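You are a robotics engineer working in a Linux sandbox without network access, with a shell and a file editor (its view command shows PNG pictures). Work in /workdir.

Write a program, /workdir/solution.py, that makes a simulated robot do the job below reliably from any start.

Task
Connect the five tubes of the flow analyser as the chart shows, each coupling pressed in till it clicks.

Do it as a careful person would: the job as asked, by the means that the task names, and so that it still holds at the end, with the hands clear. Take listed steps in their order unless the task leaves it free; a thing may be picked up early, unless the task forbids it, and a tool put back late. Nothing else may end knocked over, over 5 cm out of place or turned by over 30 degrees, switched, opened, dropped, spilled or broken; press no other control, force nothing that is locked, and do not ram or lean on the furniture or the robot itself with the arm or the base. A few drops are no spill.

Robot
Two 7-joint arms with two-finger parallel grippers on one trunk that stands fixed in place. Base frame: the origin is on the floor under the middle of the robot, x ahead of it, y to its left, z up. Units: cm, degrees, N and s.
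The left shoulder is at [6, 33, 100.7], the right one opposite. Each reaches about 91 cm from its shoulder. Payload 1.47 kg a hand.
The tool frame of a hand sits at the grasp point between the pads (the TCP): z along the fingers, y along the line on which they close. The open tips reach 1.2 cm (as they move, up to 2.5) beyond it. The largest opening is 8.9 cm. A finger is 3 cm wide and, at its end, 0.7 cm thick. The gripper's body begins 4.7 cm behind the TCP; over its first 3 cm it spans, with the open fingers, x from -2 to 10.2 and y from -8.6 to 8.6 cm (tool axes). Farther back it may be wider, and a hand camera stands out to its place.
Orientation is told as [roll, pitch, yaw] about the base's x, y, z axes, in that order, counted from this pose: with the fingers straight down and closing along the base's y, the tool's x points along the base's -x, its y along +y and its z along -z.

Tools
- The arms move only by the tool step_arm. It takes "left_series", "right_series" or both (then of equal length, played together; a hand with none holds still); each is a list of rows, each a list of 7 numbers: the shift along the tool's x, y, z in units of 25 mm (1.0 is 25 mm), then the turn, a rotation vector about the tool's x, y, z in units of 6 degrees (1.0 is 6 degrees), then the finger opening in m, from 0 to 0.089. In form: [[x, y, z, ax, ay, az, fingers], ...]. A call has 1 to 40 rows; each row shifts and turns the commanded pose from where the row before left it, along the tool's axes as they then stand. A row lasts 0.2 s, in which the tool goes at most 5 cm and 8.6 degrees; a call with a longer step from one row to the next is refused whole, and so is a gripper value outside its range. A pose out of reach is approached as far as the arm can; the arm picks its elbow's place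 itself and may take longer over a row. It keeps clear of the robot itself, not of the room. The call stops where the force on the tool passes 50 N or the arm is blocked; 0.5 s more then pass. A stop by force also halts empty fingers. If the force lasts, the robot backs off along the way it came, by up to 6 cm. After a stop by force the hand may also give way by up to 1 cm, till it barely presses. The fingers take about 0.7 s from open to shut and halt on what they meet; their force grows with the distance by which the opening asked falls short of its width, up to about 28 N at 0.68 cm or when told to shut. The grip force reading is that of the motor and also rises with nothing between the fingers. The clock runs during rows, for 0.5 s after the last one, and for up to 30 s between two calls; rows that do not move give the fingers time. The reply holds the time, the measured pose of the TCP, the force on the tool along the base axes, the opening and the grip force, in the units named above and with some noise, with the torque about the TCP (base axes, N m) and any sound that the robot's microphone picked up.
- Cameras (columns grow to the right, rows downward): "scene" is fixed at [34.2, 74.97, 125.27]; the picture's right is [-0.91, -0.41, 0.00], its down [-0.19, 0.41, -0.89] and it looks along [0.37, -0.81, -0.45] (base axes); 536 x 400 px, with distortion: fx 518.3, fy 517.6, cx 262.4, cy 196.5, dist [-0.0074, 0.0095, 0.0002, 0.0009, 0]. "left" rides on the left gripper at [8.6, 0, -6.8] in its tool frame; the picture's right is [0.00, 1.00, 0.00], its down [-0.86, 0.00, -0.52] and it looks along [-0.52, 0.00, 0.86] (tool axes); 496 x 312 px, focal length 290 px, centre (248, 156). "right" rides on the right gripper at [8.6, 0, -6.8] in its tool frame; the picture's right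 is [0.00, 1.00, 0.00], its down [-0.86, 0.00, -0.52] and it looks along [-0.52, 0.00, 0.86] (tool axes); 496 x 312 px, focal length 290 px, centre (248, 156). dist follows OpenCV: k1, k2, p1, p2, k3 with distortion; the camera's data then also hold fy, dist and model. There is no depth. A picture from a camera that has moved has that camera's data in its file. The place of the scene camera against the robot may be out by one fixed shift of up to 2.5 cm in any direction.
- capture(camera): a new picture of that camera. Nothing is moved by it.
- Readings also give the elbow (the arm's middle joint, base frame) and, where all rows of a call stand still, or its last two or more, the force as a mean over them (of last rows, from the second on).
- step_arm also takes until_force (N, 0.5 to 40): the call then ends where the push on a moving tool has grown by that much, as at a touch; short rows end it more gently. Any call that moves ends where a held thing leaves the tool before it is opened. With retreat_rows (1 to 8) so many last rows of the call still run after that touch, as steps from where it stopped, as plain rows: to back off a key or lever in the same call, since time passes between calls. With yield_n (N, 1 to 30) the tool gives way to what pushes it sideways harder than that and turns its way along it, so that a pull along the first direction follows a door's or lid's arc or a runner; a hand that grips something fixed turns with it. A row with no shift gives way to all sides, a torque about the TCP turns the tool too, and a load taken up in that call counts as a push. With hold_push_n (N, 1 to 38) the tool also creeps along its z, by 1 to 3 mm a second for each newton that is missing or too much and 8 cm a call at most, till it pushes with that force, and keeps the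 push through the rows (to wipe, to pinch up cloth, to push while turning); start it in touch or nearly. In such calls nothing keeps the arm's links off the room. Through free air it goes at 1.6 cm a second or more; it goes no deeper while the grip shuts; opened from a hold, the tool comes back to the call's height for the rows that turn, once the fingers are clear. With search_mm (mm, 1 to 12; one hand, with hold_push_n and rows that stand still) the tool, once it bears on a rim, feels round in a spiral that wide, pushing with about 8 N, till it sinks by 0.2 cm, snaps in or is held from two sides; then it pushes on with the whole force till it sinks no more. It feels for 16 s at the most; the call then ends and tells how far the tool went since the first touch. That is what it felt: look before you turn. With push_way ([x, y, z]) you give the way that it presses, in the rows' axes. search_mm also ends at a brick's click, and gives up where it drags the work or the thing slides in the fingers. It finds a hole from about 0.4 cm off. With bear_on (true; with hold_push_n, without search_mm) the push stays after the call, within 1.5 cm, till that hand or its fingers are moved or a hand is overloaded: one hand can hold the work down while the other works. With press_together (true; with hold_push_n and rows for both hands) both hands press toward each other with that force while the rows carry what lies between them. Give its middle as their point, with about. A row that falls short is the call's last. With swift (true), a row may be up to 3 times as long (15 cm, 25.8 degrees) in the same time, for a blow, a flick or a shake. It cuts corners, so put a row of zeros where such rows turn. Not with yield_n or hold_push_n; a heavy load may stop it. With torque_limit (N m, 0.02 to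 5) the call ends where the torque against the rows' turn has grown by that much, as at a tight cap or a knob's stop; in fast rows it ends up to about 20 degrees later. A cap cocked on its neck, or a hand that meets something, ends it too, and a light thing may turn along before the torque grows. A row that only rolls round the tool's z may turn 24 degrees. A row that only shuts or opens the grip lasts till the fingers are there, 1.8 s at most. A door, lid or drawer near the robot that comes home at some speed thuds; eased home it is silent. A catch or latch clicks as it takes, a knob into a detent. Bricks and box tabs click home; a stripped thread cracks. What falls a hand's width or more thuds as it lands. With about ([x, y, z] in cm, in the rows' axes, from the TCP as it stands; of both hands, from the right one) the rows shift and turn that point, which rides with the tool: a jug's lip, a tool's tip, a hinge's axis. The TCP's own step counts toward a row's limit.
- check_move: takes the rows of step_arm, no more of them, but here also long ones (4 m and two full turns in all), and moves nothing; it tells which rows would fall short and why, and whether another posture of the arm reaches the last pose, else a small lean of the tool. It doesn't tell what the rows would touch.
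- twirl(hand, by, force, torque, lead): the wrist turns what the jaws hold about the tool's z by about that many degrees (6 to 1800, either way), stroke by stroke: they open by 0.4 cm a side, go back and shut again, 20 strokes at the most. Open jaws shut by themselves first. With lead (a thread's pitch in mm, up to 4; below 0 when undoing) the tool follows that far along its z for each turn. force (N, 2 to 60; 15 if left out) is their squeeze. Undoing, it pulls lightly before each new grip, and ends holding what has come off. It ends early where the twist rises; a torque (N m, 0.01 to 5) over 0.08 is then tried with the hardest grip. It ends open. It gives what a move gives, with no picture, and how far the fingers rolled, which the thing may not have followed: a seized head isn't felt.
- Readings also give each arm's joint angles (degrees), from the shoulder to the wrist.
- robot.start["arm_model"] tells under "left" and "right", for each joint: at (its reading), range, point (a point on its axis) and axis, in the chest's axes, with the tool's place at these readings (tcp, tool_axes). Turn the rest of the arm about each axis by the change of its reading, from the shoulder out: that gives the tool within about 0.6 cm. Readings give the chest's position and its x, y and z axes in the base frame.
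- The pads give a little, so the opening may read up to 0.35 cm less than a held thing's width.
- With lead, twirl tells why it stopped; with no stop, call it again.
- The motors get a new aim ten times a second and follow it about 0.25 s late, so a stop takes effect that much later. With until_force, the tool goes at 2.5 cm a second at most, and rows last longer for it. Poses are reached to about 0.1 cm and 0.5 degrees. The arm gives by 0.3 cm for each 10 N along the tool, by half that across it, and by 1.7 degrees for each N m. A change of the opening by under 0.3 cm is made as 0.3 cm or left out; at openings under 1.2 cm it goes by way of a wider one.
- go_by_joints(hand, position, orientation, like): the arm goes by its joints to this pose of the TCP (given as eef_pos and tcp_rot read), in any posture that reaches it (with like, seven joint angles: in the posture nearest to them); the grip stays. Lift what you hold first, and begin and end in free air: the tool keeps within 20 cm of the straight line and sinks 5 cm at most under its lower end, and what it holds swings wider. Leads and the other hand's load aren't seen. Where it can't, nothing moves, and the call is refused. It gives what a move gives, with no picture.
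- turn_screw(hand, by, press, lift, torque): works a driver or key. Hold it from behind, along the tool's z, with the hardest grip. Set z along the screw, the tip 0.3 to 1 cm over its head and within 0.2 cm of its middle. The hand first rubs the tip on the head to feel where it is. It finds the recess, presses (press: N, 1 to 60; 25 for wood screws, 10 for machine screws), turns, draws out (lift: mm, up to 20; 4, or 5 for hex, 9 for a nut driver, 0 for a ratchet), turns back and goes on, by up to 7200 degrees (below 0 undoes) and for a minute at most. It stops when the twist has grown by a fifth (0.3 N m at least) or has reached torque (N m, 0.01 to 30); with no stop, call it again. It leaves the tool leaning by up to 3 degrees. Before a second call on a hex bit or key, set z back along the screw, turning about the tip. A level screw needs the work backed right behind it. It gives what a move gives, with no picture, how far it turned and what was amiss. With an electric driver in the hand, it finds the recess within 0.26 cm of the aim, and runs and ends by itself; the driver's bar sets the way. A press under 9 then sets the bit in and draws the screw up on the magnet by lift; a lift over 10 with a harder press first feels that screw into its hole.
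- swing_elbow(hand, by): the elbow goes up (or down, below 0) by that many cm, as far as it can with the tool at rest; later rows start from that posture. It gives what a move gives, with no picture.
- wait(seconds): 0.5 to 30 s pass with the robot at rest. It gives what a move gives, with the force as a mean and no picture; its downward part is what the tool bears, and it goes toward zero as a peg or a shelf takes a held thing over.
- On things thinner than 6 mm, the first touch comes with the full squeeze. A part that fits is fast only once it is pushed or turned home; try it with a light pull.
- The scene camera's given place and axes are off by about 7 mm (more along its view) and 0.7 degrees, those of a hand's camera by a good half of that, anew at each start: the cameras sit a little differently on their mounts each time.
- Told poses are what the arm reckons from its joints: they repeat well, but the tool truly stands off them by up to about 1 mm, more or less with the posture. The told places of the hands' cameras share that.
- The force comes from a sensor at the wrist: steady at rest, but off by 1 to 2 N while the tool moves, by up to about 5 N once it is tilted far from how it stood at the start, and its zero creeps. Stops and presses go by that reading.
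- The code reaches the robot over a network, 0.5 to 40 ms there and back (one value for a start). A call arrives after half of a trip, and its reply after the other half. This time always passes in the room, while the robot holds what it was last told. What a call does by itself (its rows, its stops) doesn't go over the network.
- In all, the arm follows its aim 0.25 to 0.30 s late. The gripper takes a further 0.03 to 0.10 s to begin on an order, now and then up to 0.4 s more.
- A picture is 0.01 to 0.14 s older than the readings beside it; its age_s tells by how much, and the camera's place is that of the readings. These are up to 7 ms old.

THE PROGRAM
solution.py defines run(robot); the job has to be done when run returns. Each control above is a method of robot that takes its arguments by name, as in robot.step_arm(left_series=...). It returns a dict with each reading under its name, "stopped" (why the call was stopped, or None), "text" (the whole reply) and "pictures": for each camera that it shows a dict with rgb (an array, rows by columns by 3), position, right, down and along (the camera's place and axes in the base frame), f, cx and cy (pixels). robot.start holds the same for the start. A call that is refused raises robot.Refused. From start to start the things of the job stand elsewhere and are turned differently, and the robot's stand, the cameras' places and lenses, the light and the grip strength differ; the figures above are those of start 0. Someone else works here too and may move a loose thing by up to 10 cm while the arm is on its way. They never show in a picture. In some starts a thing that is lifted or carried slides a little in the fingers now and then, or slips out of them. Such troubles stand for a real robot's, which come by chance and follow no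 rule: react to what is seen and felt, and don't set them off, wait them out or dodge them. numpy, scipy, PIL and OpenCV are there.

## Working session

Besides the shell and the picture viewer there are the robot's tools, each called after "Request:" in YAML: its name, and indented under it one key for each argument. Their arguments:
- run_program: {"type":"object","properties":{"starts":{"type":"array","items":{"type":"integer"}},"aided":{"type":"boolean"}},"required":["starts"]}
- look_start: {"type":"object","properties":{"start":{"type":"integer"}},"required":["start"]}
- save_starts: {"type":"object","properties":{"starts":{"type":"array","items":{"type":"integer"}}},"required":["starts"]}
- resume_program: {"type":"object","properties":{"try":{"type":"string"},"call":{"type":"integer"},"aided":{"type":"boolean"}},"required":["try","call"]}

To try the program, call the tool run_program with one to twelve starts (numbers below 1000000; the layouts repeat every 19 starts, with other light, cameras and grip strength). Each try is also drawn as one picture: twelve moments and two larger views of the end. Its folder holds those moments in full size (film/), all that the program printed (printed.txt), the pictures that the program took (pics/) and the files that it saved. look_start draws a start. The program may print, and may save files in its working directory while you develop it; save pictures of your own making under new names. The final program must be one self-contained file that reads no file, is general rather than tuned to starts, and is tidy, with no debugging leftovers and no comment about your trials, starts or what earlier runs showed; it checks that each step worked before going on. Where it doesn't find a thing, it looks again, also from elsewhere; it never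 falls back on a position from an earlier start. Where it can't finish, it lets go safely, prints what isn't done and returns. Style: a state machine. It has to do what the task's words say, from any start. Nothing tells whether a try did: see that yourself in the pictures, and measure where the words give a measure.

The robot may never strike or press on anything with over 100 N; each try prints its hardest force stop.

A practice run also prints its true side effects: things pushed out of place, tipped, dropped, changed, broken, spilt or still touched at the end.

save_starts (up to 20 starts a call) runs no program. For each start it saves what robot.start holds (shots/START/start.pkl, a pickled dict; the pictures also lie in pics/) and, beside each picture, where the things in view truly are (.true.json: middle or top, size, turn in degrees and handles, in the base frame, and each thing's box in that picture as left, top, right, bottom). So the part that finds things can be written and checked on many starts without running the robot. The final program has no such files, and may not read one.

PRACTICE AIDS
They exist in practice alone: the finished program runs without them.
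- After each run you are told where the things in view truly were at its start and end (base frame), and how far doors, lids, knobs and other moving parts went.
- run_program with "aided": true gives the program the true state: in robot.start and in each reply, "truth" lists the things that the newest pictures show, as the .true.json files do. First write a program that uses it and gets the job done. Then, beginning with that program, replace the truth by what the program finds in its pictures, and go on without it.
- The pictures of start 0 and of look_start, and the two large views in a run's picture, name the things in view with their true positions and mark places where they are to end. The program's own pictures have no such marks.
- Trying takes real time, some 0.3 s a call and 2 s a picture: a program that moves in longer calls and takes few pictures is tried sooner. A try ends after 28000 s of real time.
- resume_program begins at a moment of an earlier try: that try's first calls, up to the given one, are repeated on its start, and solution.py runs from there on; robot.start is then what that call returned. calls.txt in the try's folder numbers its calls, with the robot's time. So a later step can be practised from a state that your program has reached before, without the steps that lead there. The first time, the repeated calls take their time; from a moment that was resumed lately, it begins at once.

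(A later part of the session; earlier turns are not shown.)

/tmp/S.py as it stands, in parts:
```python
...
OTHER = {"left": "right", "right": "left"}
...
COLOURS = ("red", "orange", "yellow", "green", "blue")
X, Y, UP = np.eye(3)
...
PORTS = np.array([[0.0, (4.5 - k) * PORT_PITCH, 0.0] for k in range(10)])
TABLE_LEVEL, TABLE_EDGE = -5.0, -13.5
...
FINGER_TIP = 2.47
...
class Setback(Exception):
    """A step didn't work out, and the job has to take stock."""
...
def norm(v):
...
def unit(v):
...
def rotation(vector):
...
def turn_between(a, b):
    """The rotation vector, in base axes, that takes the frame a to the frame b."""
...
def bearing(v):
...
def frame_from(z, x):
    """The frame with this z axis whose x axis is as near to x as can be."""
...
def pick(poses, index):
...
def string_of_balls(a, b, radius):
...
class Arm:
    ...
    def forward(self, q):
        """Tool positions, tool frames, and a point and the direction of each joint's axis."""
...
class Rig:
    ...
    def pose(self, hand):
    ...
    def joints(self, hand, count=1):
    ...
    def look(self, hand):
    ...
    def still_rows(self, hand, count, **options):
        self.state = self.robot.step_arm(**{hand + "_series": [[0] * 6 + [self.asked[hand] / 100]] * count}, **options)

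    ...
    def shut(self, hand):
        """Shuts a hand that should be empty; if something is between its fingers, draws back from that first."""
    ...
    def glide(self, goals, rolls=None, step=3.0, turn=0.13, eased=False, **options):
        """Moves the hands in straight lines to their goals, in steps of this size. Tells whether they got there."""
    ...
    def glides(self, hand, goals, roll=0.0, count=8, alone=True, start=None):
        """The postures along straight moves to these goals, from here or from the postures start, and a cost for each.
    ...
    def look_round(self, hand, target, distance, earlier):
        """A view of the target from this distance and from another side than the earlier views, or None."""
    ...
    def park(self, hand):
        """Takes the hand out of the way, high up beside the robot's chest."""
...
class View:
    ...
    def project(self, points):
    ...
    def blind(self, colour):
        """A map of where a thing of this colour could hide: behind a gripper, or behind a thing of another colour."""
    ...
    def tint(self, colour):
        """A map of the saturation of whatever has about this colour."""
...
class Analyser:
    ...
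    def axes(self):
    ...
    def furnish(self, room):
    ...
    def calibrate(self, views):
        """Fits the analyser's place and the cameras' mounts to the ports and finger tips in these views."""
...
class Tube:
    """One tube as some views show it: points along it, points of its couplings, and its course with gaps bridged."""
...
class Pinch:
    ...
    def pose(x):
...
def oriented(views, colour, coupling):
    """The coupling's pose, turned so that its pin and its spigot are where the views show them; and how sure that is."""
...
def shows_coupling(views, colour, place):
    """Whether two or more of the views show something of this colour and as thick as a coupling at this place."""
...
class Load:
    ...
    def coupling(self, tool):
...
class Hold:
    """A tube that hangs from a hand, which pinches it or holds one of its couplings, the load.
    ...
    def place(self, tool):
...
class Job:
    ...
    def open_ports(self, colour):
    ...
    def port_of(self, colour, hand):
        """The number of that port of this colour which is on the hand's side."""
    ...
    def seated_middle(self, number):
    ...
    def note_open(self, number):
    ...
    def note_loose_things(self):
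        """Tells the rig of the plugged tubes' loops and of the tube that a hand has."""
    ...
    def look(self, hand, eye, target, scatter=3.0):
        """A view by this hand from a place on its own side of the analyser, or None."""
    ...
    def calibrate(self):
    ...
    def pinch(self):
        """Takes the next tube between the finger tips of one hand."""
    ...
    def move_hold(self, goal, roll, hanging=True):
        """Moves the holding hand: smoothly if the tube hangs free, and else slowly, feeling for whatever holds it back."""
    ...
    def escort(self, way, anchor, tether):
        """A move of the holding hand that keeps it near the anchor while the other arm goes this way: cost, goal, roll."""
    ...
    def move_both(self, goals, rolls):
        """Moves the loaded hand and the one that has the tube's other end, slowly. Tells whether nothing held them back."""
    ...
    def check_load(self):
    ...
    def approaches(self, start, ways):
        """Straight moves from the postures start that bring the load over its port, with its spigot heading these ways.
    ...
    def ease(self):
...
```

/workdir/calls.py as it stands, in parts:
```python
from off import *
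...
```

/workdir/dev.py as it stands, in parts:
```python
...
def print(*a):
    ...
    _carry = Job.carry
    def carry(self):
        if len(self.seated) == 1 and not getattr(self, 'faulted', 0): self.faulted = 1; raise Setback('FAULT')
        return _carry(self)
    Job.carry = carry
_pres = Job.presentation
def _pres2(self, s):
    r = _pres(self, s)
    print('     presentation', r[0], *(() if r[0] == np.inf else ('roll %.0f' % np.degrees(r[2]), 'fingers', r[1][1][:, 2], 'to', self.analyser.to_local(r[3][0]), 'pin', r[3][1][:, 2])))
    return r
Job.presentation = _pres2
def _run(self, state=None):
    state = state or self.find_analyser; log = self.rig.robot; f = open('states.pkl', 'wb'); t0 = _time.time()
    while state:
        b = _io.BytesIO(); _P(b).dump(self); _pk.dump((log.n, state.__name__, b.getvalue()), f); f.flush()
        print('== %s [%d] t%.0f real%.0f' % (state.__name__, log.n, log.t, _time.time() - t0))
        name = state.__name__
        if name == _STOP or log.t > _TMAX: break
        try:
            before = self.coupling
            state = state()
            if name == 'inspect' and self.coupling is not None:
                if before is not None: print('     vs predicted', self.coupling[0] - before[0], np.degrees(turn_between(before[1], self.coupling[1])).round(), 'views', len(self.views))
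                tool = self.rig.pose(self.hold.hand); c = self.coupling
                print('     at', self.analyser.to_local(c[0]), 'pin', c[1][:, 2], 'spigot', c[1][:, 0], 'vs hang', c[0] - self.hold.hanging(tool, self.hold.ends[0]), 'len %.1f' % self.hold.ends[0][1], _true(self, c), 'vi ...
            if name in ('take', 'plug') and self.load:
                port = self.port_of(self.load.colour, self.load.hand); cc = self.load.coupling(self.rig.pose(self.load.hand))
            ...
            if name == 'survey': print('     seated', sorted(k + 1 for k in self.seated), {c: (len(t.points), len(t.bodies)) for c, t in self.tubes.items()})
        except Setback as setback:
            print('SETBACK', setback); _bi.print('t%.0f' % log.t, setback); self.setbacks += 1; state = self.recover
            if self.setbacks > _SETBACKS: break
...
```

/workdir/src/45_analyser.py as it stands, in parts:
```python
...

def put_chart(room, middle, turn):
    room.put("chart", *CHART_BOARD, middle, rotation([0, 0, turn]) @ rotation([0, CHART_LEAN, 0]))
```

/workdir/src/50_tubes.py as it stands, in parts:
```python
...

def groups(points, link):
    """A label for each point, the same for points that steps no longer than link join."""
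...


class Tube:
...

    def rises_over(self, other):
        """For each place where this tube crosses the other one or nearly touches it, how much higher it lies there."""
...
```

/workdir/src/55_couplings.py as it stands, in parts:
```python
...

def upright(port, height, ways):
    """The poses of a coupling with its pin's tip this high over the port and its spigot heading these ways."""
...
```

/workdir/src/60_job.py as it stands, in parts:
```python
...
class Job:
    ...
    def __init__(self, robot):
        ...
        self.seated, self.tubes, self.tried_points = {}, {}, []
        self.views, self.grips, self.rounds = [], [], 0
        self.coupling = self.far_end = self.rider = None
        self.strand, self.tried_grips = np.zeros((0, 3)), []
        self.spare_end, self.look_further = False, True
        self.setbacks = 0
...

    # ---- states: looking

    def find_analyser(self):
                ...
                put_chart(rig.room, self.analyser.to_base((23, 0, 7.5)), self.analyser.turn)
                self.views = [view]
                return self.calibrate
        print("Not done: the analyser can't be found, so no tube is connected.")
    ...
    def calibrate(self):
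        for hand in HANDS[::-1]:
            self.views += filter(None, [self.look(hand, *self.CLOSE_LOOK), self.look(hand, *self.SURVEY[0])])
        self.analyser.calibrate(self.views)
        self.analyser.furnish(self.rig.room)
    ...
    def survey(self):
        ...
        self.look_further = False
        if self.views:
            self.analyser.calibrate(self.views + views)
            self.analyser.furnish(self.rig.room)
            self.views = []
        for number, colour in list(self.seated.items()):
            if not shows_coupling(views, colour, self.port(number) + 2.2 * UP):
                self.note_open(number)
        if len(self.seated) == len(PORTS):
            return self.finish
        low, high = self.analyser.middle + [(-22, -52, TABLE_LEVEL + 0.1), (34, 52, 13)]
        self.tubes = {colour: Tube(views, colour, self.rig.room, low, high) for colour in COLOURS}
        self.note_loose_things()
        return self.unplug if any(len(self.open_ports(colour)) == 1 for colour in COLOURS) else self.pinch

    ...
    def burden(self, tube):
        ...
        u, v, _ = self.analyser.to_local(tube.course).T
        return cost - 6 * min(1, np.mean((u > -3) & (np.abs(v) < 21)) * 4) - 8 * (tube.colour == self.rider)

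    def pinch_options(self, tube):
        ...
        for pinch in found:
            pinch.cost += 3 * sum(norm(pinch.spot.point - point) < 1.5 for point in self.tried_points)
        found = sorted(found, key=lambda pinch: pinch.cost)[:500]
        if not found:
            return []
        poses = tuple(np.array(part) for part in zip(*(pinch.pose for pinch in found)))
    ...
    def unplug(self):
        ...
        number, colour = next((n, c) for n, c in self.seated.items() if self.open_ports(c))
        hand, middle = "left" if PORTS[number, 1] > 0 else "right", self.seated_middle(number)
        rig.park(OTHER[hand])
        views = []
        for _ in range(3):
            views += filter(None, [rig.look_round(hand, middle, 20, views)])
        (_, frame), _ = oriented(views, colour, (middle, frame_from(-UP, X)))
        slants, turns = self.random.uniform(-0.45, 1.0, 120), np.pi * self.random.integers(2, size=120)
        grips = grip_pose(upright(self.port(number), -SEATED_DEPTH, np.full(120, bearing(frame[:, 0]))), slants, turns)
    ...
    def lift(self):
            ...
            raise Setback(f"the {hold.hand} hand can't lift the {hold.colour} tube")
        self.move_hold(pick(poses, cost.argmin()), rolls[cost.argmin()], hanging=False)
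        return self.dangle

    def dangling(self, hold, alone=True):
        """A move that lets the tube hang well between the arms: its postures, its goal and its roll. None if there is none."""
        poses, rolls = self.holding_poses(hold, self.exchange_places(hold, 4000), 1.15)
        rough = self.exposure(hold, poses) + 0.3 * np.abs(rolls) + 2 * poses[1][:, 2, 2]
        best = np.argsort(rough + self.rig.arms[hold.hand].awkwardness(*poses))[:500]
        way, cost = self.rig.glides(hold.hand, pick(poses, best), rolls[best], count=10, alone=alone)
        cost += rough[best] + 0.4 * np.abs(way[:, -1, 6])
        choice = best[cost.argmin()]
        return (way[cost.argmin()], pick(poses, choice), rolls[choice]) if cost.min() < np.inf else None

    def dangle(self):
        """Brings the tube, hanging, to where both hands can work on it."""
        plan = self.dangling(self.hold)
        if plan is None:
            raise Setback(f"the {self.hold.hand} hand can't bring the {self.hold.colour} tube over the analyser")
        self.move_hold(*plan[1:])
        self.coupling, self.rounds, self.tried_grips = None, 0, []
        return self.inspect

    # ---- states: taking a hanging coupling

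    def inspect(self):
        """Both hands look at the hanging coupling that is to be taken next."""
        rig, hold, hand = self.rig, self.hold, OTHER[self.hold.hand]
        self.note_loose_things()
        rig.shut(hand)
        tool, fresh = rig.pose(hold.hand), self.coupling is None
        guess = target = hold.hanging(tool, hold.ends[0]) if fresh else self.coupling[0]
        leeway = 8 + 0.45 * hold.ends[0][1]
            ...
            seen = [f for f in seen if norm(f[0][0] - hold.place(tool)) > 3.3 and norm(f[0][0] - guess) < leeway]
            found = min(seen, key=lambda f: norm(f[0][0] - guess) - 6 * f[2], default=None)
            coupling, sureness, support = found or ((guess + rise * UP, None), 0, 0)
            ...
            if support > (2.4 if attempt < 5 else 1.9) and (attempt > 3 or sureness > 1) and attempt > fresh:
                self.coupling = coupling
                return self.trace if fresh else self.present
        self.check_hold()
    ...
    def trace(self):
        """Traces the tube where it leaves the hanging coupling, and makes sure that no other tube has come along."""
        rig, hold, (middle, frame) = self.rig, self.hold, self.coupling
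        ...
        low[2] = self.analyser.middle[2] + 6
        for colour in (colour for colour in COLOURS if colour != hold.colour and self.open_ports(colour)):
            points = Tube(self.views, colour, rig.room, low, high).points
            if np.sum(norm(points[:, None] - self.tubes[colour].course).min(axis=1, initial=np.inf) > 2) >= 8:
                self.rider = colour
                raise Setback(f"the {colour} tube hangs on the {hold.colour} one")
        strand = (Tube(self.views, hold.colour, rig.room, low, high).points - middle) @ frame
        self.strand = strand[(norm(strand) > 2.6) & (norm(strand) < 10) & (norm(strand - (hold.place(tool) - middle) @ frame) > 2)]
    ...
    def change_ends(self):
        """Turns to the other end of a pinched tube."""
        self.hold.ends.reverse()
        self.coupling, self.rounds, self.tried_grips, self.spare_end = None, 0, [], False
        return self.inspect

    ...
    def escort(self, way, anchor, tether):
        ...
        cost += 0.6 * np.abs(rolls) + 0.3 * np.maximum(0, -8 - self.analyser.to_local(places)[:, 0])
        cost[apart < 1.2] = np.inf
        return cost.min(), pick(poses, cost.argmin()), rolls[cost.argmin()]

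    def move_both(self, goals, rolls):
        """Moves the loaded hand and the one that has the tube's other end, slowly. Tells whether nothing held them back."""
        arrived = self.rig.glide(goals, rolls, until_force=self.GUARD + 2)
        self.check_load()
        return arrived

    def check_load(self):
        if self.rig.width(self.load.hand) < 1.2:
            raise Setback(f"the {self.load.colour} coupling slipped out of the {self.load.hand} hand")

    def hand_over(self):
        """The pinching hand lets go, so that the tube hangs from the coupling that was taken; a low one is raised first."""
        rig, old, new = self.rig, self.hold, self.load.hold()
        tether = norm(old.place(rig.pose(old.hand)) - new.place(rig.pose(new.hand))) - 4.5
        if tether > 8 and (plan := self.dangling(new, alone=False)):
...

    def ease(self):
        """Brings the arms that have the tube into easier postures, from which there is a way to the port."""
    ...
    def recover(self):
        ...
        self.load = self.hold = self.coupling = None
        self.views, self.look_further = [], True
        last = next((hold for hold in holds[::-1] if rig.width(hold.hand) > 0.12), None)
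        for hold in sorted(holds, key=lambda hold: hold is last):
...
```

```bash
cd /workdir && python3 calls.py 024_start74 456 490 | cut -c1-200; python3 pic.py 024_start74 456 490 3 0.8; ls runs/024_start74*/ runs/024_start74*/film
```

```text
456 capture right
457 go_b t983 r [-19.7 -28.9  28.8] F[ 0.6 -0.6 -1.6] w0.00   
458 step t984 l [-7.5 28.8 24.2] F[-1.3 -0.3  1.7] w1.68   
459 go_b t988 l [ 5.9 31.2 10.4] F[-0.3 -0.7 -0.3] w1.68   
460 step t989 l [ 7.  31.1  3.4] F[-0.3 -0.7 -0.2] w1.68   
461 capture left
462 step t992 l [ 7.8 31.1 -1.4] F[-0.4 -0.5 -0.4] w1.68 4  
463 step t994 l [ 8.  31.1 -2.3] F[-0.4 -0.7  0.3] w1.68 2.5 STOP 
464 step t995 l [ 8.  31.1 -2.3] F[-0.4 -0.7  0. ] w1.68   
465 step t996 l [ 8.  31.1 -2.3] F[-0.3 -0.7 -0.1] w0.28   
466 step t998 l [ 7.4 31.1  1.6] F[-0.5 -0.5 -0.4] w0.28 7.0  
467 step t1012 l [10.5 30.9 33.9] F[-1.3 -1.5 -1.3] w0.28 7.0  
468 step t1018 l [-2.1 -2.  44.1] F[-0.8 -0.2  1.2] w0.28   
469 go_b t1020 r [-20.1 -17.8   8. ] F[-0.1  0.   0.3] w0.00   
470 go_b t1023 r [-15.9   7.1  44.5] F[ 0.9 -2.3 -3.6] w0.00   
471 capture right
472 go_b t1026 r [-15.1 -14.7  21.3] F[ 0.4 -0.7 -2. ] w0.00   
473 go_b t1027 r [-33.6 -23.1   9.9] F[-2.1 -0.2  1.9] w0.00   
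474 go_b t1030 r [-24.4  -9.5  19.7] F[-2.5 -2.4  1. ] w0.00   
475 go_b t1032 r [  6.8 -16.3  22.9] F[ 0.  -1.4 -0.7] w0.00   
476 go_b t1034 r [  3.4 -14.7  36.6] F[-1.7 -2.3  0. ] w0.00   
477 capture right
478 capture left
479 go_b t1036 r [ 10.1 -20.2  17.8] F[-0.5 -2.7 -1.7] w0.00   
480 go_b t1037 r [-11.    5.4  17.2] F[-0.9 -2.7 -2.1] w0.00   
481 go_b t1039 r [-11.2  -5.4  37.8] F[ 0.4 -2.5 -2.4] w0.00   
482 capture right
483 go_b t1048 r [-16.4 -28.7  32.1] F[ 1.  -0.6 -2.1] w0.00   
484 step t1055 l [-1.2 12.  36.9] F[-2.7  1.   3.1] w0.28   
485 go_b t1057 r [-18.2  -3.2  25.1] F[ 0.4 -0.3  0.4] w0.00   thud, thud
486 go_b t1059 r [ 2.  -3.9 39.4] F[-0.2 -1.6  0.1] w0.00   thud, thud
487 capture right
488 go_b t1061 r [-6.9 -3.7 34.2] F[-1.4 -2.3  0.2] w0.00   
489 capture right
490 capture left
['456 r', '461 l', '471 r', '477 r', '478 l', '482 r', '487 r', '489 r', '490 l']
runs/024_start74/:
calls.txt
debug.txt
film
film.png
log.pkl
pics
printed.txt
solution.py
states.pkl

runs/024_start74/film:
00_0s.png
01_38s.png
02_96s.png
03_158s.png
04_250s.png
05_410s.png
06_568s.png
07_891s.png
08_1048s.png
09_1228s.png
10_1523s.png
11_1754s.png
```

View /workdir/v/a.png

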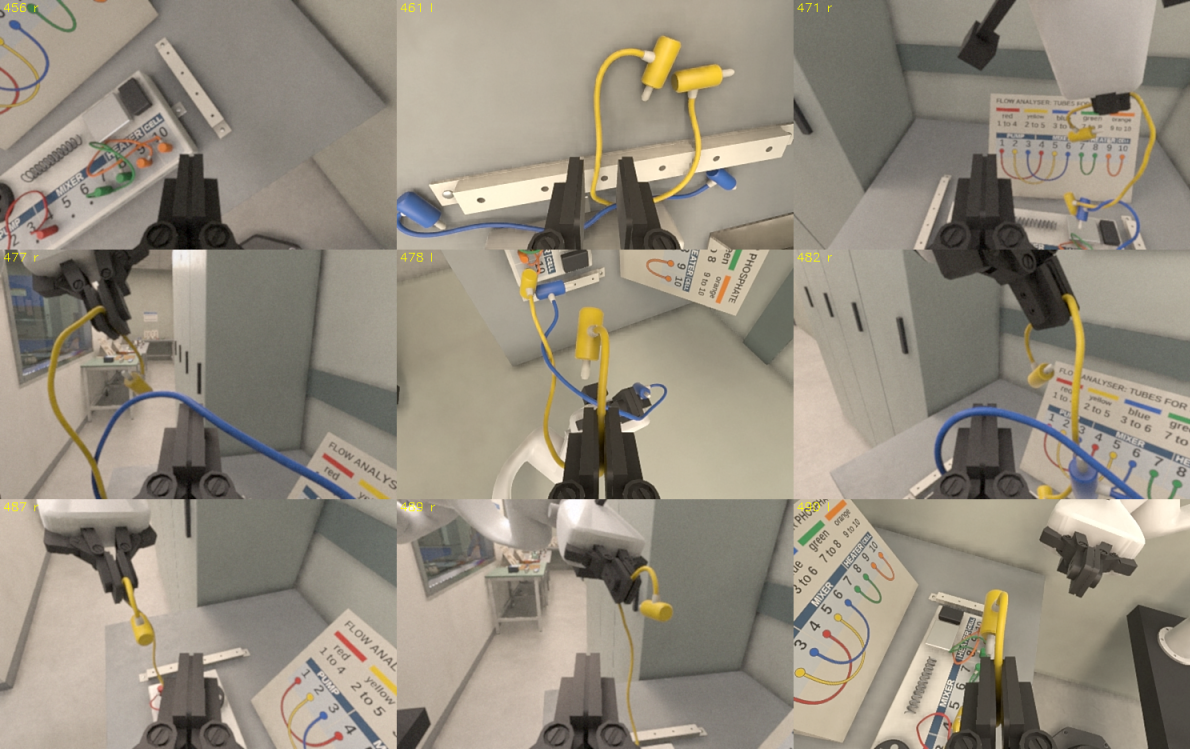

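```bash
cd /workdir && cat > /tmp/z.py <<'E'
from off import *
S=build(); R=Run(S,'024_start74'); j=R.job(457)
v=R.view(461,j); im=cv2.resize(v.raw[200:312,200:440,::-1],None,fx=4,fy=4,interpolation=cv2.INTER_CUBIC)
f=cv2.imread('runs/024_start74/film/08_1048s.png'); print(f.shape)
sc=R.L[0][2]['pictures']['scene']['rgb'][...,::-1]
out=np.zeros((448+400,1100,3),np.uint8); out[:448,:960]=im; out[448:,:536]=sc; f=cv2.resize(f,(536,int(536*f.shape[0]/f.shape[1])))[:400]; out[448:448+f.shape[0],540:1076]=f
cv2.imwrite('v/a.png',out)
E
PYTHONPATH=. python3 /tmp/z.py
```

```text
Traceback (most recent call last):
  File "/tmp/z.py", line 1, in <module>
    from off import *
  File "/workdir/off.py", line 1, in <module>
    import pickle,glob,numpy as np,cv2,sys,importlib,types
ModuleNotFoundError: No module named 'cv2'
```

View /workdir/v/a.png

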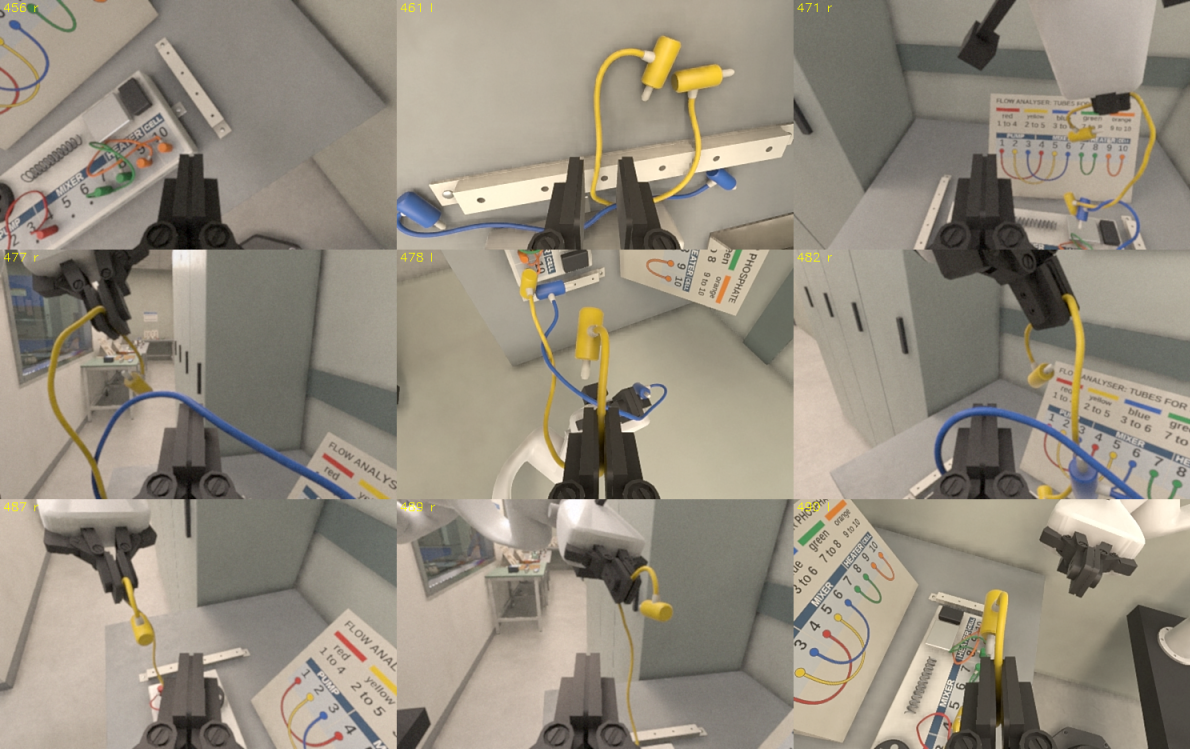

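```bash
cd /workdir && python3 - < /tmp/z.py
```

```text
(400, 640, 3)
```

View /workdir/v/a.png

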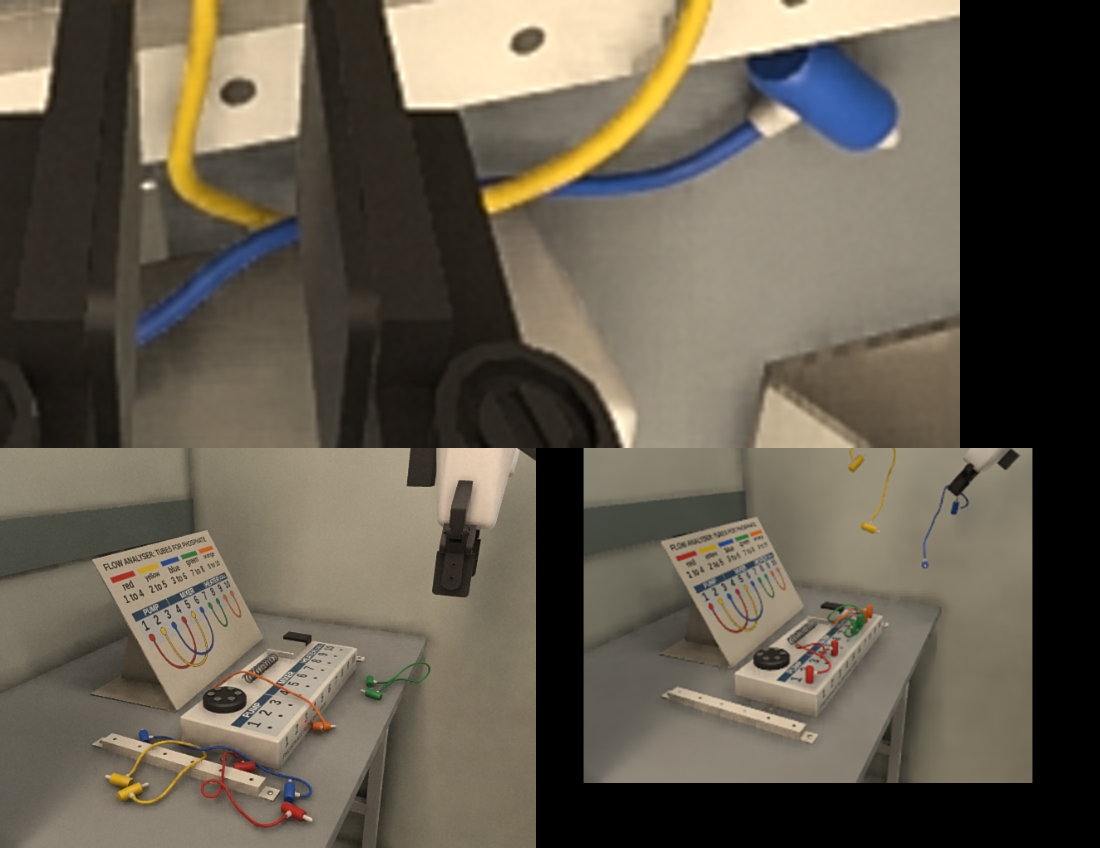

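```bash
cd /workdir && ls shots | tr '\n' ' '; ls runs/024_start72/film; python3 - <<'E'
from off import *
import glob
ims=[];lab=[]
P=[]
for d in sorted(glob.glob('runs/0*_start*')):
    try:
        with open(d+'/log.pkl','rb') as f: st=pickle.load(f)[2]
        p=st['pictures']['scene']; P.append((d[5:],np.array(p['position']),np.array(p['along']),p['f'],p['rgb']))
    except Exception as e: pass
seen=set(); Q=[]
for p in P:
    k=p[0].split('_')[1]
    if k not in seen: seen.add(k); Q.append(p)
A=np.array([np.r_[p[1],p[2],p[3]] for p in Q]); print(len(Q),A.min(0),A.max(0))
idx=[A[:,0].argmin(),A[:,0].argmax(),A[:,2].argmin(),A[:,2].argmax(),A[:,5].argmin(),A[:,5].argmax()]
ims=[Q[i][4][...,::-1].copy() for i in idx]; lab=[Q[i][0] for i in idx]
for f in sorted(glob.glob('runs/024_start72/film/*'))[7:10]:
    ims.append(cv2.resize(cv2.imread(f)[:,52:588],(536,400))); lab.append(f[-12:])
sheet([cv2.resize(i,(536,400)) for i in ims],3,s=0.75,labels=lab)
E
```

```text
0 1 10 11 12 13 14 15 16 17 18 2 3 4 5 6 7 8 9 00_0s.png
01_49s.png
02_107s.png
03_170s.png
04_245s.png
05_401s.png
06_585s.png
07_858s.png
08_1007s.png
09_1241s.png
10_1472s.png
11_1777s.png
31 [ -5.44  60.01 105.88   0.14  -0.96  -0.45 466.9 ] [ 56.33 143.47 151.68   0.75  -0.61  -0.17 539.4 ]
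```

View /workdir/v/a.png

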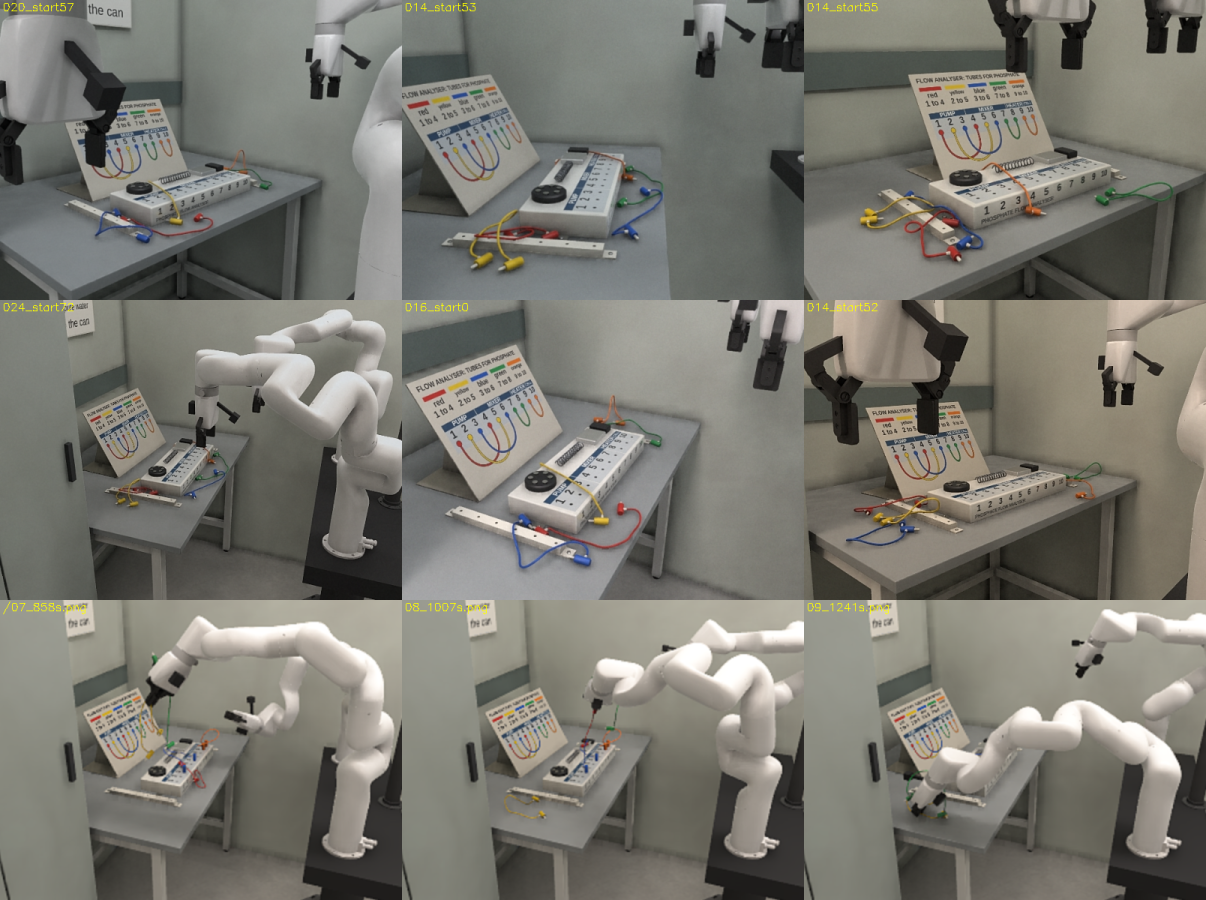

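```bash
cd /workdir && cat > t_wind.py <<'E'
from off import *
S=build()
for d in sorted(glob.glob('runs/02[0-9]_start*')):
    name=d[5:]
    if len(sys.argv)>1 and not name.startswith(sys.argv[1]): continue
    try: R=Run(S,name)
    except Exception as e: print(name,e); continue
    for i,(n,st,_) in enumerate(R.states):
        if st!='carry' or i+1>=len(R.states): continue
        try: j=R.job(n,[x[1] for x in R.states if x[0]==n].index('carry'))
        except Exception as e: print(name,n,'ERR',e); continue
        if not j.hold: continue
        m=R.states[i+1][0]; L,H=j.load,j.hold
        poses={h:[j.rig.pose(h)] for h in S.HANDS}
        for c in range(n+1,m+1):
            nm,kw,rep=R.L[c-R.off]
            if nm!='step_arm': continue
            for h in S.HANDS:
                for r in kw.get(h+'_series',[]):
                    p,f=poses[h][-1]; poses[h].append((p+f@np.array(r[:3])*2.5,f@S.rotation(np.radians(6)*np.array(r[3:6]))))
        if len(poses['left'])<2 or len(poses['left'])!=len(poses['right']): continue
        loc=np.array([(H.place(b)-a[0])@a[1]-L.middle for a,b in zip(poses[L.hand],poses[H.hand])])
        sp=S.bearing(L.frame[:,0]); az=np.unwrap(np.r_[sp,S.bearing(loc)])[1:]; el=np.degrees(np.arctan2(-loc[:,2],S.norm(loc[:,:2])))
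        k=np.linspace(0,len(loc)-1,5).astype(int)
        print(name,n,L.colour[:3],L.hand[0],'sp%4.0f'%np.degrees(sp),'az',np.degrees(az[k]).round().astype(int),'behind',el[k].round().astype(int),'d',S.norm(loc[k]).round().astype(int)[[0,2,4]],'->',R.states[i+1][1])
E
python3 t_wind.py
```

```text
020_start57 98 yel l sp 170 az [161 116  71  55  60] behind [ 51  60  46  14 -14] d [29 17 16] -> plug
020_start57 194 gre r sp 177 az [20 17 13 11 12] behind [ 37  34  24   8 -15] d [27 19 15] -> plug
020_start57 326 red l sp   0 az [ 4 11 27 47 61] behind [24 28 34 32 25] d [19 16 17] -> plug
020_start57 445 gre r sp-168 az [-211 -170 -124  -83  -40] behind [-15  -5   5  12  19] d [24 19 15] -> plug
020_start57 560 blu l sp-173 az [-190 -125  -56   14   76] behind [-30 -11   2   6   1] d [23 16 19] -> plug
020_start59 101 red l sp-179 az [-189 -163 -123 -102  -87] behind [46 50 41 23 -1] d [28 17 19] -> plug
020_start59 240 gre r sp  -8 az [-174 -143 -107  -79  -47] behind [34 33 28 20  8] d [25 18 15] -> plug
020_start59 346 ora r sp-170 az [-199 -158 -109  -55    5] behind [ 15  11   2 -10 -20] d [21 17 17] -> plug
020_start59 475 blu l sp   3 az [ 92 106 128 139 145] behind [34 35 27 14 -6] d [20 14 16] -> plug
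020_start63 317 yel l sp -15 az [-6 -2  9 15 11] behind [24 32 32 23  4] d [27 19 17] -> plug
020_start63 415 red r sp   0 az [-18 -23 -29 -35 -42] behind [52 50 46 39 23] d [27 21 16] -> plug
021_start25 230 red r sp  -6 az [-175 -229 -293 -354 -423] behind [-50 -27  -5  10  15] d [23 18 17] -> plug
021_start27 204 ora r sp  27 az [201 135  59 -11 -74] behind [-29 -20 -12 -11 -13] d [16 13 19] -> plug
021_start34 126 ora r sp  14 az [-63 -58 -54 -53 -53] behind [44 42 37 31 23] d [24 19 17] -> plug
021_start34 252 ora l sp   8 az [28 28 31 35 41] behind [-22 -13  -7  -6  -4] d [23 16 17] -> plug
022_start27 [Errno 2] No such file or directory: '/workdir/runs/022_start27/log.pkl'
023_start27 [Errno 2] No such file or directory: '/workdir/runs/023_start27/log.pkl'
024_start65 132 ora r sp  -8 az [-161 -111  -59  -14   35] behind [-48 -38 -29 -21 -12] d [16 14 16] -> plug
024_start65 229 gre r sp-172 az [-205 -212 -238 -267 -270] behind [17 34 48 37 13] d [27 19 18] -> plug
024_start65 320 blu l sp-175 az [-170 -140  -81  -43  -30] behind [41 60 63 45 18] d [29 22 16] -> plug
024_start65 459 yel l sp-179 az [-189 -178 -168 -164 -159] behind [22 30 34 28 20] d [27 17 16] -> plug
024_start65 595 red l sp-165 az [-179 -228 -284 -334 -392] behind [ 0  7 12 14 16] d [19 15 14] -> plug
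024_start72 120 ora r sp  -4 az [-144 -142 -135 -119  -94] behind [55 49 34 16  1] d [20 15 20] -> plug
024_start72 240 blu l sp   6 az [58 39 24 15 11] behind [ 54  45  25  -2 -36] d [26 17 20] -> plug
024_start72 348 gre l sp-180 az [-172 -115  -37   41  104] behind [41 50 54 43 24] d [29 20 18] -> ease
024_start72 351 gre l sp-180 az [-256 -272 -284 -294 -302] behind [ 37  18   1 -10 -16] d [12 13 19] -> ease
024_start72 566 red l sp  10 az [-54 -48 -27   2  38] behind [ 61  50  31   7 -13] d [23 17 17] -> plug
024_start74 116 ora l sp  -1 az [-41 -29 -21 -16 -17] behind [ 57  40  15 -15 -41] d [27 18 20] -> plug
024_start74 295 red l sp   1 az [24 20 17 11 -2] behind [36 35 26  9 -9] d [26 16 19] -> plug
024_start74 411 gre r sp-174 az [-189 -192 -199 -208 -212] behind [ 2 14 23 21 17] d [30 19 20] -> plug
024_start74 532 yel l sp-176 az [-180 -147 -107  -77  -57] behind [44 51 49 35  9] d [29 20 17] -> plug
```

```bash
cd /workdir && cat ed.py && cat > /tmp/e1.py <<'E'
from ed import *
# calibration views, seated check
sub(J,"""        self.views, self.grips, self.rounds = [], [], 0
        self.coupling = self.far_end = self.rider = None
        self.strand, self.tried_grips = np.zeros((0, 3)), []
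""","""        self.first_views, self.views, self.grips, self.rounds = [], [], [], 0
        self.coupling = self.far_end = self.rider = self.carrier = None
        self.strand, self.tried_grips, self.tried_ways, self.given_up = np.zeros((0, 3)), [], [], []
""")
sub(J,"                self.views = [view]\n","                self.first_views = [view]\n")
sub(J,"""            self.views += filter(None, [self.look(hand, *self.CLOSE_LOOK), self.look(hand, *self.SURVEY[0])])
        self.analyser.calibrate(self.views)""","""            self.first_views += filter(None, [self.look(hand, *self.CLOSE_LOOK), self.look(hand, *self.SURVEY[0])])
        self.analyser.calibrate(self.first_views)""")
sub(J,"""        if self.views:
            self.analyser.calibrate(self.views + views)
            self.analyser.furnish(self.rig.room)
            self.views = []
        for number, colour in list(self.seated.items()):
            if not shows_coupling(views, colour, self.port(number) + 2.2 * UP):
                self.note_open(number)
        if len(self.seated) == len(PORTS):
            return self.finish
        low, high = self.analyser.middle + [(-22, -52, TABLE_LEVEL + 0.1), (34, 52, 13)]
        self.tubes = {colour: Tube(views, colour, self.rig.room, low, high) for colour in COLOURS}
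        self.note_loose_things()
""","""        if self.first_views:
            self.analyser.calibrate(self.first_views + views)
            self.analyser.furnish(self.rig.room)
            self.first_views = []
        low, high = self.analyser.middle + [(-22, -52, TABLE_LEVEL + 0.1), (34, 52, 13)]
        self.tubes = {colour: Tube(views, colour, self.rig.room, low, high) for colour in COLOURS}
        self.note_loose_things()
        for number, colour in list(self.seated.items()):
            top = self.port(number) + 2.2 * UP
            if not shows_coupling(views, colour, top) and not shows_coupling(views + self.look_at_port(number), colour, top):
                self.note_open(number)
        if len(self.seated) == len(PORTS):
            return self.finish
""")
sub(J,"""    # ---- states: looking
""","""    def look_at_port(self, number):
        \"\"\"Close views of this port by the hand on its side.\"\"\"
        hand, views = hand_for(number), []
        self.rig.park(OTHER[hand])
        for _ in range(3):
            views += filter(None, [self.rig.look_round(hand, self.seated_middle(number), 20, views)])
        return views

    # ---- states: looking
""")
sub(J,"""        hand, middle = "left" if PORTS[number, 1] > 0 else "right", self.seated_middle(number)
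        rig.park(OTHER[hand])
        views = []
        for _ in range(3):
            views += filter(None, [rig.look_round(hand, middle, 20, views)])
        (_, frame), _ = oriented(views, colour, (middle, frame_from(-UP, X)))
""","""        hand, middle = hand_for(number), self.seated_middle(number)
        (_, frame), _ = oriented(self.look_at_port(number), colour, (middle, frame_from(-UP, X)))
""")
sub(N,"""def put_chart(""","""def hand_for(number):
    \"\"\"The hand on the side of this port.\"\"\"
    return "left" if PORTS[number, 1] > 0 else "right"


def put_chart(""")
# riders
sub(J,"""        self.move_hold(pick(poses, cost.argmin()), rolls[cost.argmin()], hanging=False)
        return self.dangle
""","""        self.move_hold(pick(poses, cost.argmin()), rolls[cost.argmin()], hanging=False)
        others = [tube for colour, tube in self.tubes.items() if colour != hold.colour and self.open_ports(colour)]
        return self.sway if any(tube.gap(self.tubes[hold.colour].course) < 7 for tube in others) else self.dangle

    def sway(self):
        \"\"\"Moves the lifted tube to and fro before the free hand's camera: another tube that moves as well hangs on it.\"\"\"
        rig, hold, hand = self.rig, self.hold, OTHER[self.hold.hand]
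        place = hold.place(rig.pose(hold.hand))
        self.note_loose_things()
        rig.loose = np.vstack([rig.loose, string_of_balls(place, place - (place[2] - self.analyser.middle[2]) * UP, 12)])
        rig.shut(hand)
        view = rig.look_round(hand, place - Hold.SAG * hold.longest * UP, 36, [])
        riders = [colour for colour in COLOURS if colour != hold.colour and self.open_ports(colour) and view]
        for _ in range(3):
            if not riders:
                rig.park(hand)
                return self.dangle
            pos, frame = rig.pose(hold.hand)
            shifts = 4 * unit(self.random.normal(0, 1, (80, 3)))
            goals = pos + shifts, np.tile(frame, (len(shifts), 1, 1))
            cost = rig.glides(hold.hand, goals, count=2)[1] - np.abs(shifts @ view.axes[:, 0])
            cost += 0.3 * norm(hold.place(goals) - place - (2, 0, 1))
            self.move_hold(pick(goals, cost.argmin()) if cost.min() < np.inf else (pos, frame), 0.0, hanging=False)
            view, before = rig.look(hand), view
            riders = [colour for colour in riders if has_moved(before, view, colour, hold.colour, place - 5 * UP)]
        rig.park(hand)
        if not riders:
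            return self.dangle
        self.rider, self.carrier = riders[0], hold.colour
        raise Setback(f"the {self.rider} tube hangs on the {hold.colour} one")
""")
sub(J,"""            if not riders:
                rig.park(hand)
                return self.dangle
            pos, frame""","""            if not riders:
                break
            pos, frame""")
sub(J,"""        for colour in (colour for colour in COLOURS if colour != hold.colour and self.open_ports(colour)):
            points = Tube(self.views, colour, rig.room, low, high).points
            if np.sum(norm(points[:, None] - self.tubes[colour].course).min(axis=1, initial=np.inf) > 2) >= 8:
                self.rider = colour
                raise Setback(f"the {colour} tube hangs on the {hold.colour} one")
""","")
sub(J,"Traces the tube where it leaves the hanging coupling, and makes sure that no other tube has come along.","Traces the tube where it leaves the hanging coupling, so that the fingers can keep clear of it.")
sub(T,"""    def rises_over(self, other):""","""    def gap(self, points):
        \"\"\"How far the tube stays from these points, seen from above; 0 if either is unknown.\"\"\"
        apart = norm((self.course[:, None] - points)[..., :2])
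        return apart.min() if apart.size else 0.0

    def rises_over(self, other):""")
sub(T,"""def groups(points, link):""","""def has_moved(before, after, colour, known, top):
    \"\"\"Whether something of this colour has moved between two views from one place, lower down than the point top.

    Things of the known colour move anyway.
    \"\"\"
    counts = []
    for view, other in ((before, after), (after, before)):
        alike = cv2.dilate(other.chroma * (other.tint(colour) > 0), np.ones((5, 5)))
        excused = cv2.dilate((view.masks[known] | other.masks[known] | (other.blind(colour) > 0)).astype(np.uint8), np.ones((5, 5)))
        new = view.masks[colour] & (alike < 0.4 * view.chroma) & (excused == 0)
        counts.append(new[max(0, int(view.project(top)[0][1])):].sum())
    return min(counts) > 30


def groups(points, link):""")
sub(J,"""            pinch.cost += 3 * sum(norm(pinch.spot.point - point) < 1.5 for point in self.tried_points)
""","""            pinch.cost += 3 * sum(norm(pinch.spot.point - point) < 1.5 for point in self.tried_points)
            if tube.colour == self.rider:
                pinch.cost += 0.3 * min(12, self.tubes[self.carrier].gap(pinch.spot.point))
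""")
sub(J,"        return cost - 6 * min(1, np.mean((u > -3) & (np.abs(v) < 21)) * 4) - 8 * (tube.colour == self.rider)","        return cost - 6 * min(1, np.mean((u > -3) & (np.abs(v) < 21)) * 4) - 10 * (tube.colour == self.rider)")
# change_ends
sub(J,"""        self.coupling, self.rounds, self.tried_grips = None, 0, []
""","""        self.coupling, self.rounds, self.tried_grips, self.given_up = None, 0, [], []
""")
sub(J,"""            found = min(seen, key=""","""            seen = [f for f in seen if all(norm(f[0][0] - place) > 2.5 for place in self.given_up)]
            found = min(seen, key=""")
sub(J,"""                self.coupling = coupling
                return self.trace if fresh""","""                self.coupling, self.given_up = coupling, []
                return self.trace if fresh""")
sub(J,"""        self.hold.ends.reverse()
""","""        self.hold.ends.reverse()
        self.given_up = [self.coupling[0]] if self.coupling else []
""")
# winding
sub(C,"""def upright(port, height, ways):""","""def snagging(tools, ends):
    \"\"\"A cost for each series of tool poses in which a tube from the fingers to these ends is swept across the hand's camera.\"\"\"
    x, y, z = np.moveaxis(np.einsum("...i,...ij->...j", ends - tools[0], tools[1]), -1, 0)
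    crosses = (y[:, 1:] * y[:, :-1] < 0) & (x[:, 1:] > 0)
    return (crosses * np.interp(np.arctan2(FINGER_TIP - z, x)[:, 1:], [0.25, 0.7], [0, 15])).sum(axis=1)


def upright(port, height, ways):""")
sub(J,"""        cost[apart < 1.2] = np.inf
        return cost.min(), pick(poses, cost.argmin()), rolls[cost.argmin()]
""","""        loaded = rig.arms[self.load.hand].forward(np.vstack([rig.joints(self.load.hand), way]))[:2]
        holding = rig.arms[hold.hand].forward(np.insert(mine, 0, rig.joints(hold.hand), axis=1))[:2]
        cost += snagging(loaded, hold.place(holding)) + snagging(holding, self.load.hold().place(loaded))
        cost[apart < 1.2] = np.inf
        return cost.min(), pick(poses, cost.argmin()), rolls[cost.argmin()]
""")
between(J,"    def move_both(self, goals, rolls):","    def check_load(self):",'''    def move_both(self, goals, rolls):
        """Moves the loaded hand and the one that has the tube's other end, slowly; and back, if something holds them."""
        rig, hand, shares = self.rig, self.load.hand, np.linspace(0, 1, 30)
        starts = {h: rig.pose(h) for h in goals}
        arrived = rig.glide(goals, rolls, until_force=self.GUARD + 2)
        if rig.state["stopped"]:
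            pos, frame = rig.pose(hand)
            way = [between(starts[hand], goals[hand], share, rolls[hand]) for share in shares]
            share = shares[np.argmin([norm(pose[0] - pos) + 10 * norm(turn_between(pose[1], frame)) for pose in way])]
            rig.glide(starts, {h: -share * roll for h, roll in rolls.items()}, until_force=2 * self.GUARD)
        self.check_load()
        return arrived

''')
between(J,"    def carry(self):","    def ease(self):",'''    def carry(self):
        """Brings the coupling upright over its port, while the other hand, if it has the other end, keeps near."""
        rig, hand, ways = self.rig, self.load.hand, np.linspace(-np.pi, np.pi, 48, endpoint=False)
        above, twists, way, cost = self.approaches(rig.joints(hand, len(ways)), ways)
        cost += sum(5 * np.maximum(0, np.cos(ways - tried)) for tried in self.tried_ways)
        port, plans = self.seated_middle(self.port_of(self.load.colour, hand)), []
        while len(plans) < 7 and cost.min() + 2 < min((plan[0] for plan in plans), default=np.inf):
            i = cost.argmin()
            goals, rolls, total = {hand: pick(above, i)}, {hand: twists[i]}, cost[i]
            if self.hold:
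                extra, goals[self.hold.hand], rolls[self.hold.hand] = self.escort(way[i], port, self.TETHER)
                total += extra
            plans.append((total, ways[i], goals, rolls))
            cost[np.cos(ways - ways[i]) > 0.93] = np.inf
        total, chosen, goals, rolls = min(plans, key=lambda plan: plan[0], default=(np.inf,) * 4)
        if total == np.inf:
            return self.ease
        if self.move_both(goals, rolls) if self.hold else rig.glide(goals, rolls, step=1.6, turn=0.1, eased=True):
            self.check_load()
            self.tried_ways = []
            return self.plug
        self.tried_ways.append(chosen)
        return self.carry if len(self.tried_ways) < 3 else self.ease

''')
sub(J,"""        self.views, self.look_further = [], True
""","""        self.tried_ways, self.look_further = [], True
""")
sub(J,"""            except Setback as setback:
""","""            except (Setback, self.rig.robot.Refused, ValueError, IndexError) as setback:
""")
E
python3 - < /tmp/e1.py; sed -n 120,170p dev.py
```

```text
def sub(f,a,b,n=1):
    s=open(f).read(); assert s.count(a)>=1,(f,a); open(f,'w').write(s.replace(a,b) if n==0 else s.replace(a,b,n))
def between(f,a,b,new):
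    s=open(f).read(); i=s.index(a); j=s.index(b,i) if b else len(s); open(f,'w').write(s[:i]+new+s[j:])
H,M,A,R,V,N,T,C,J=['/workdir/src/'+f for f in ('00_head.py','10_math.py','20_arm.py','30_rig.py','40_view.py','45_analyser.py','50_tubes.py','55_couplings.py','60_job.py')]
            print('SETBACK', setback); _bi.print('t%.0f' % log.t, setback); self.setbacks += 1; state = self.recover
            if self.setbacks > _SETBACKS: break
    _bi.print('seated', len(self.seated), 'setbacks', self.setbacks, 't', round(log.t))
def run(robot):
    try:
        if _RESUME:
            import base64, zlib
            n, name, blob = _pk.loads(zlib.decompress(base64.b64decode(_RESUME))); log = _Log(robot, n)
            u = _U(_io.BytesIO(blob)); u.robot = log; job = u.load(); job.views = []
            if 'left_eef_pos' in robot.start: job.rig.state = robot.start
            _run(job, getattr(job, name))
        else: _run(Job(_Log(robot)))
    except Exception:
        print(_tb.format_exc()); _bi.print(_tb.format_exc()[-600:])
```

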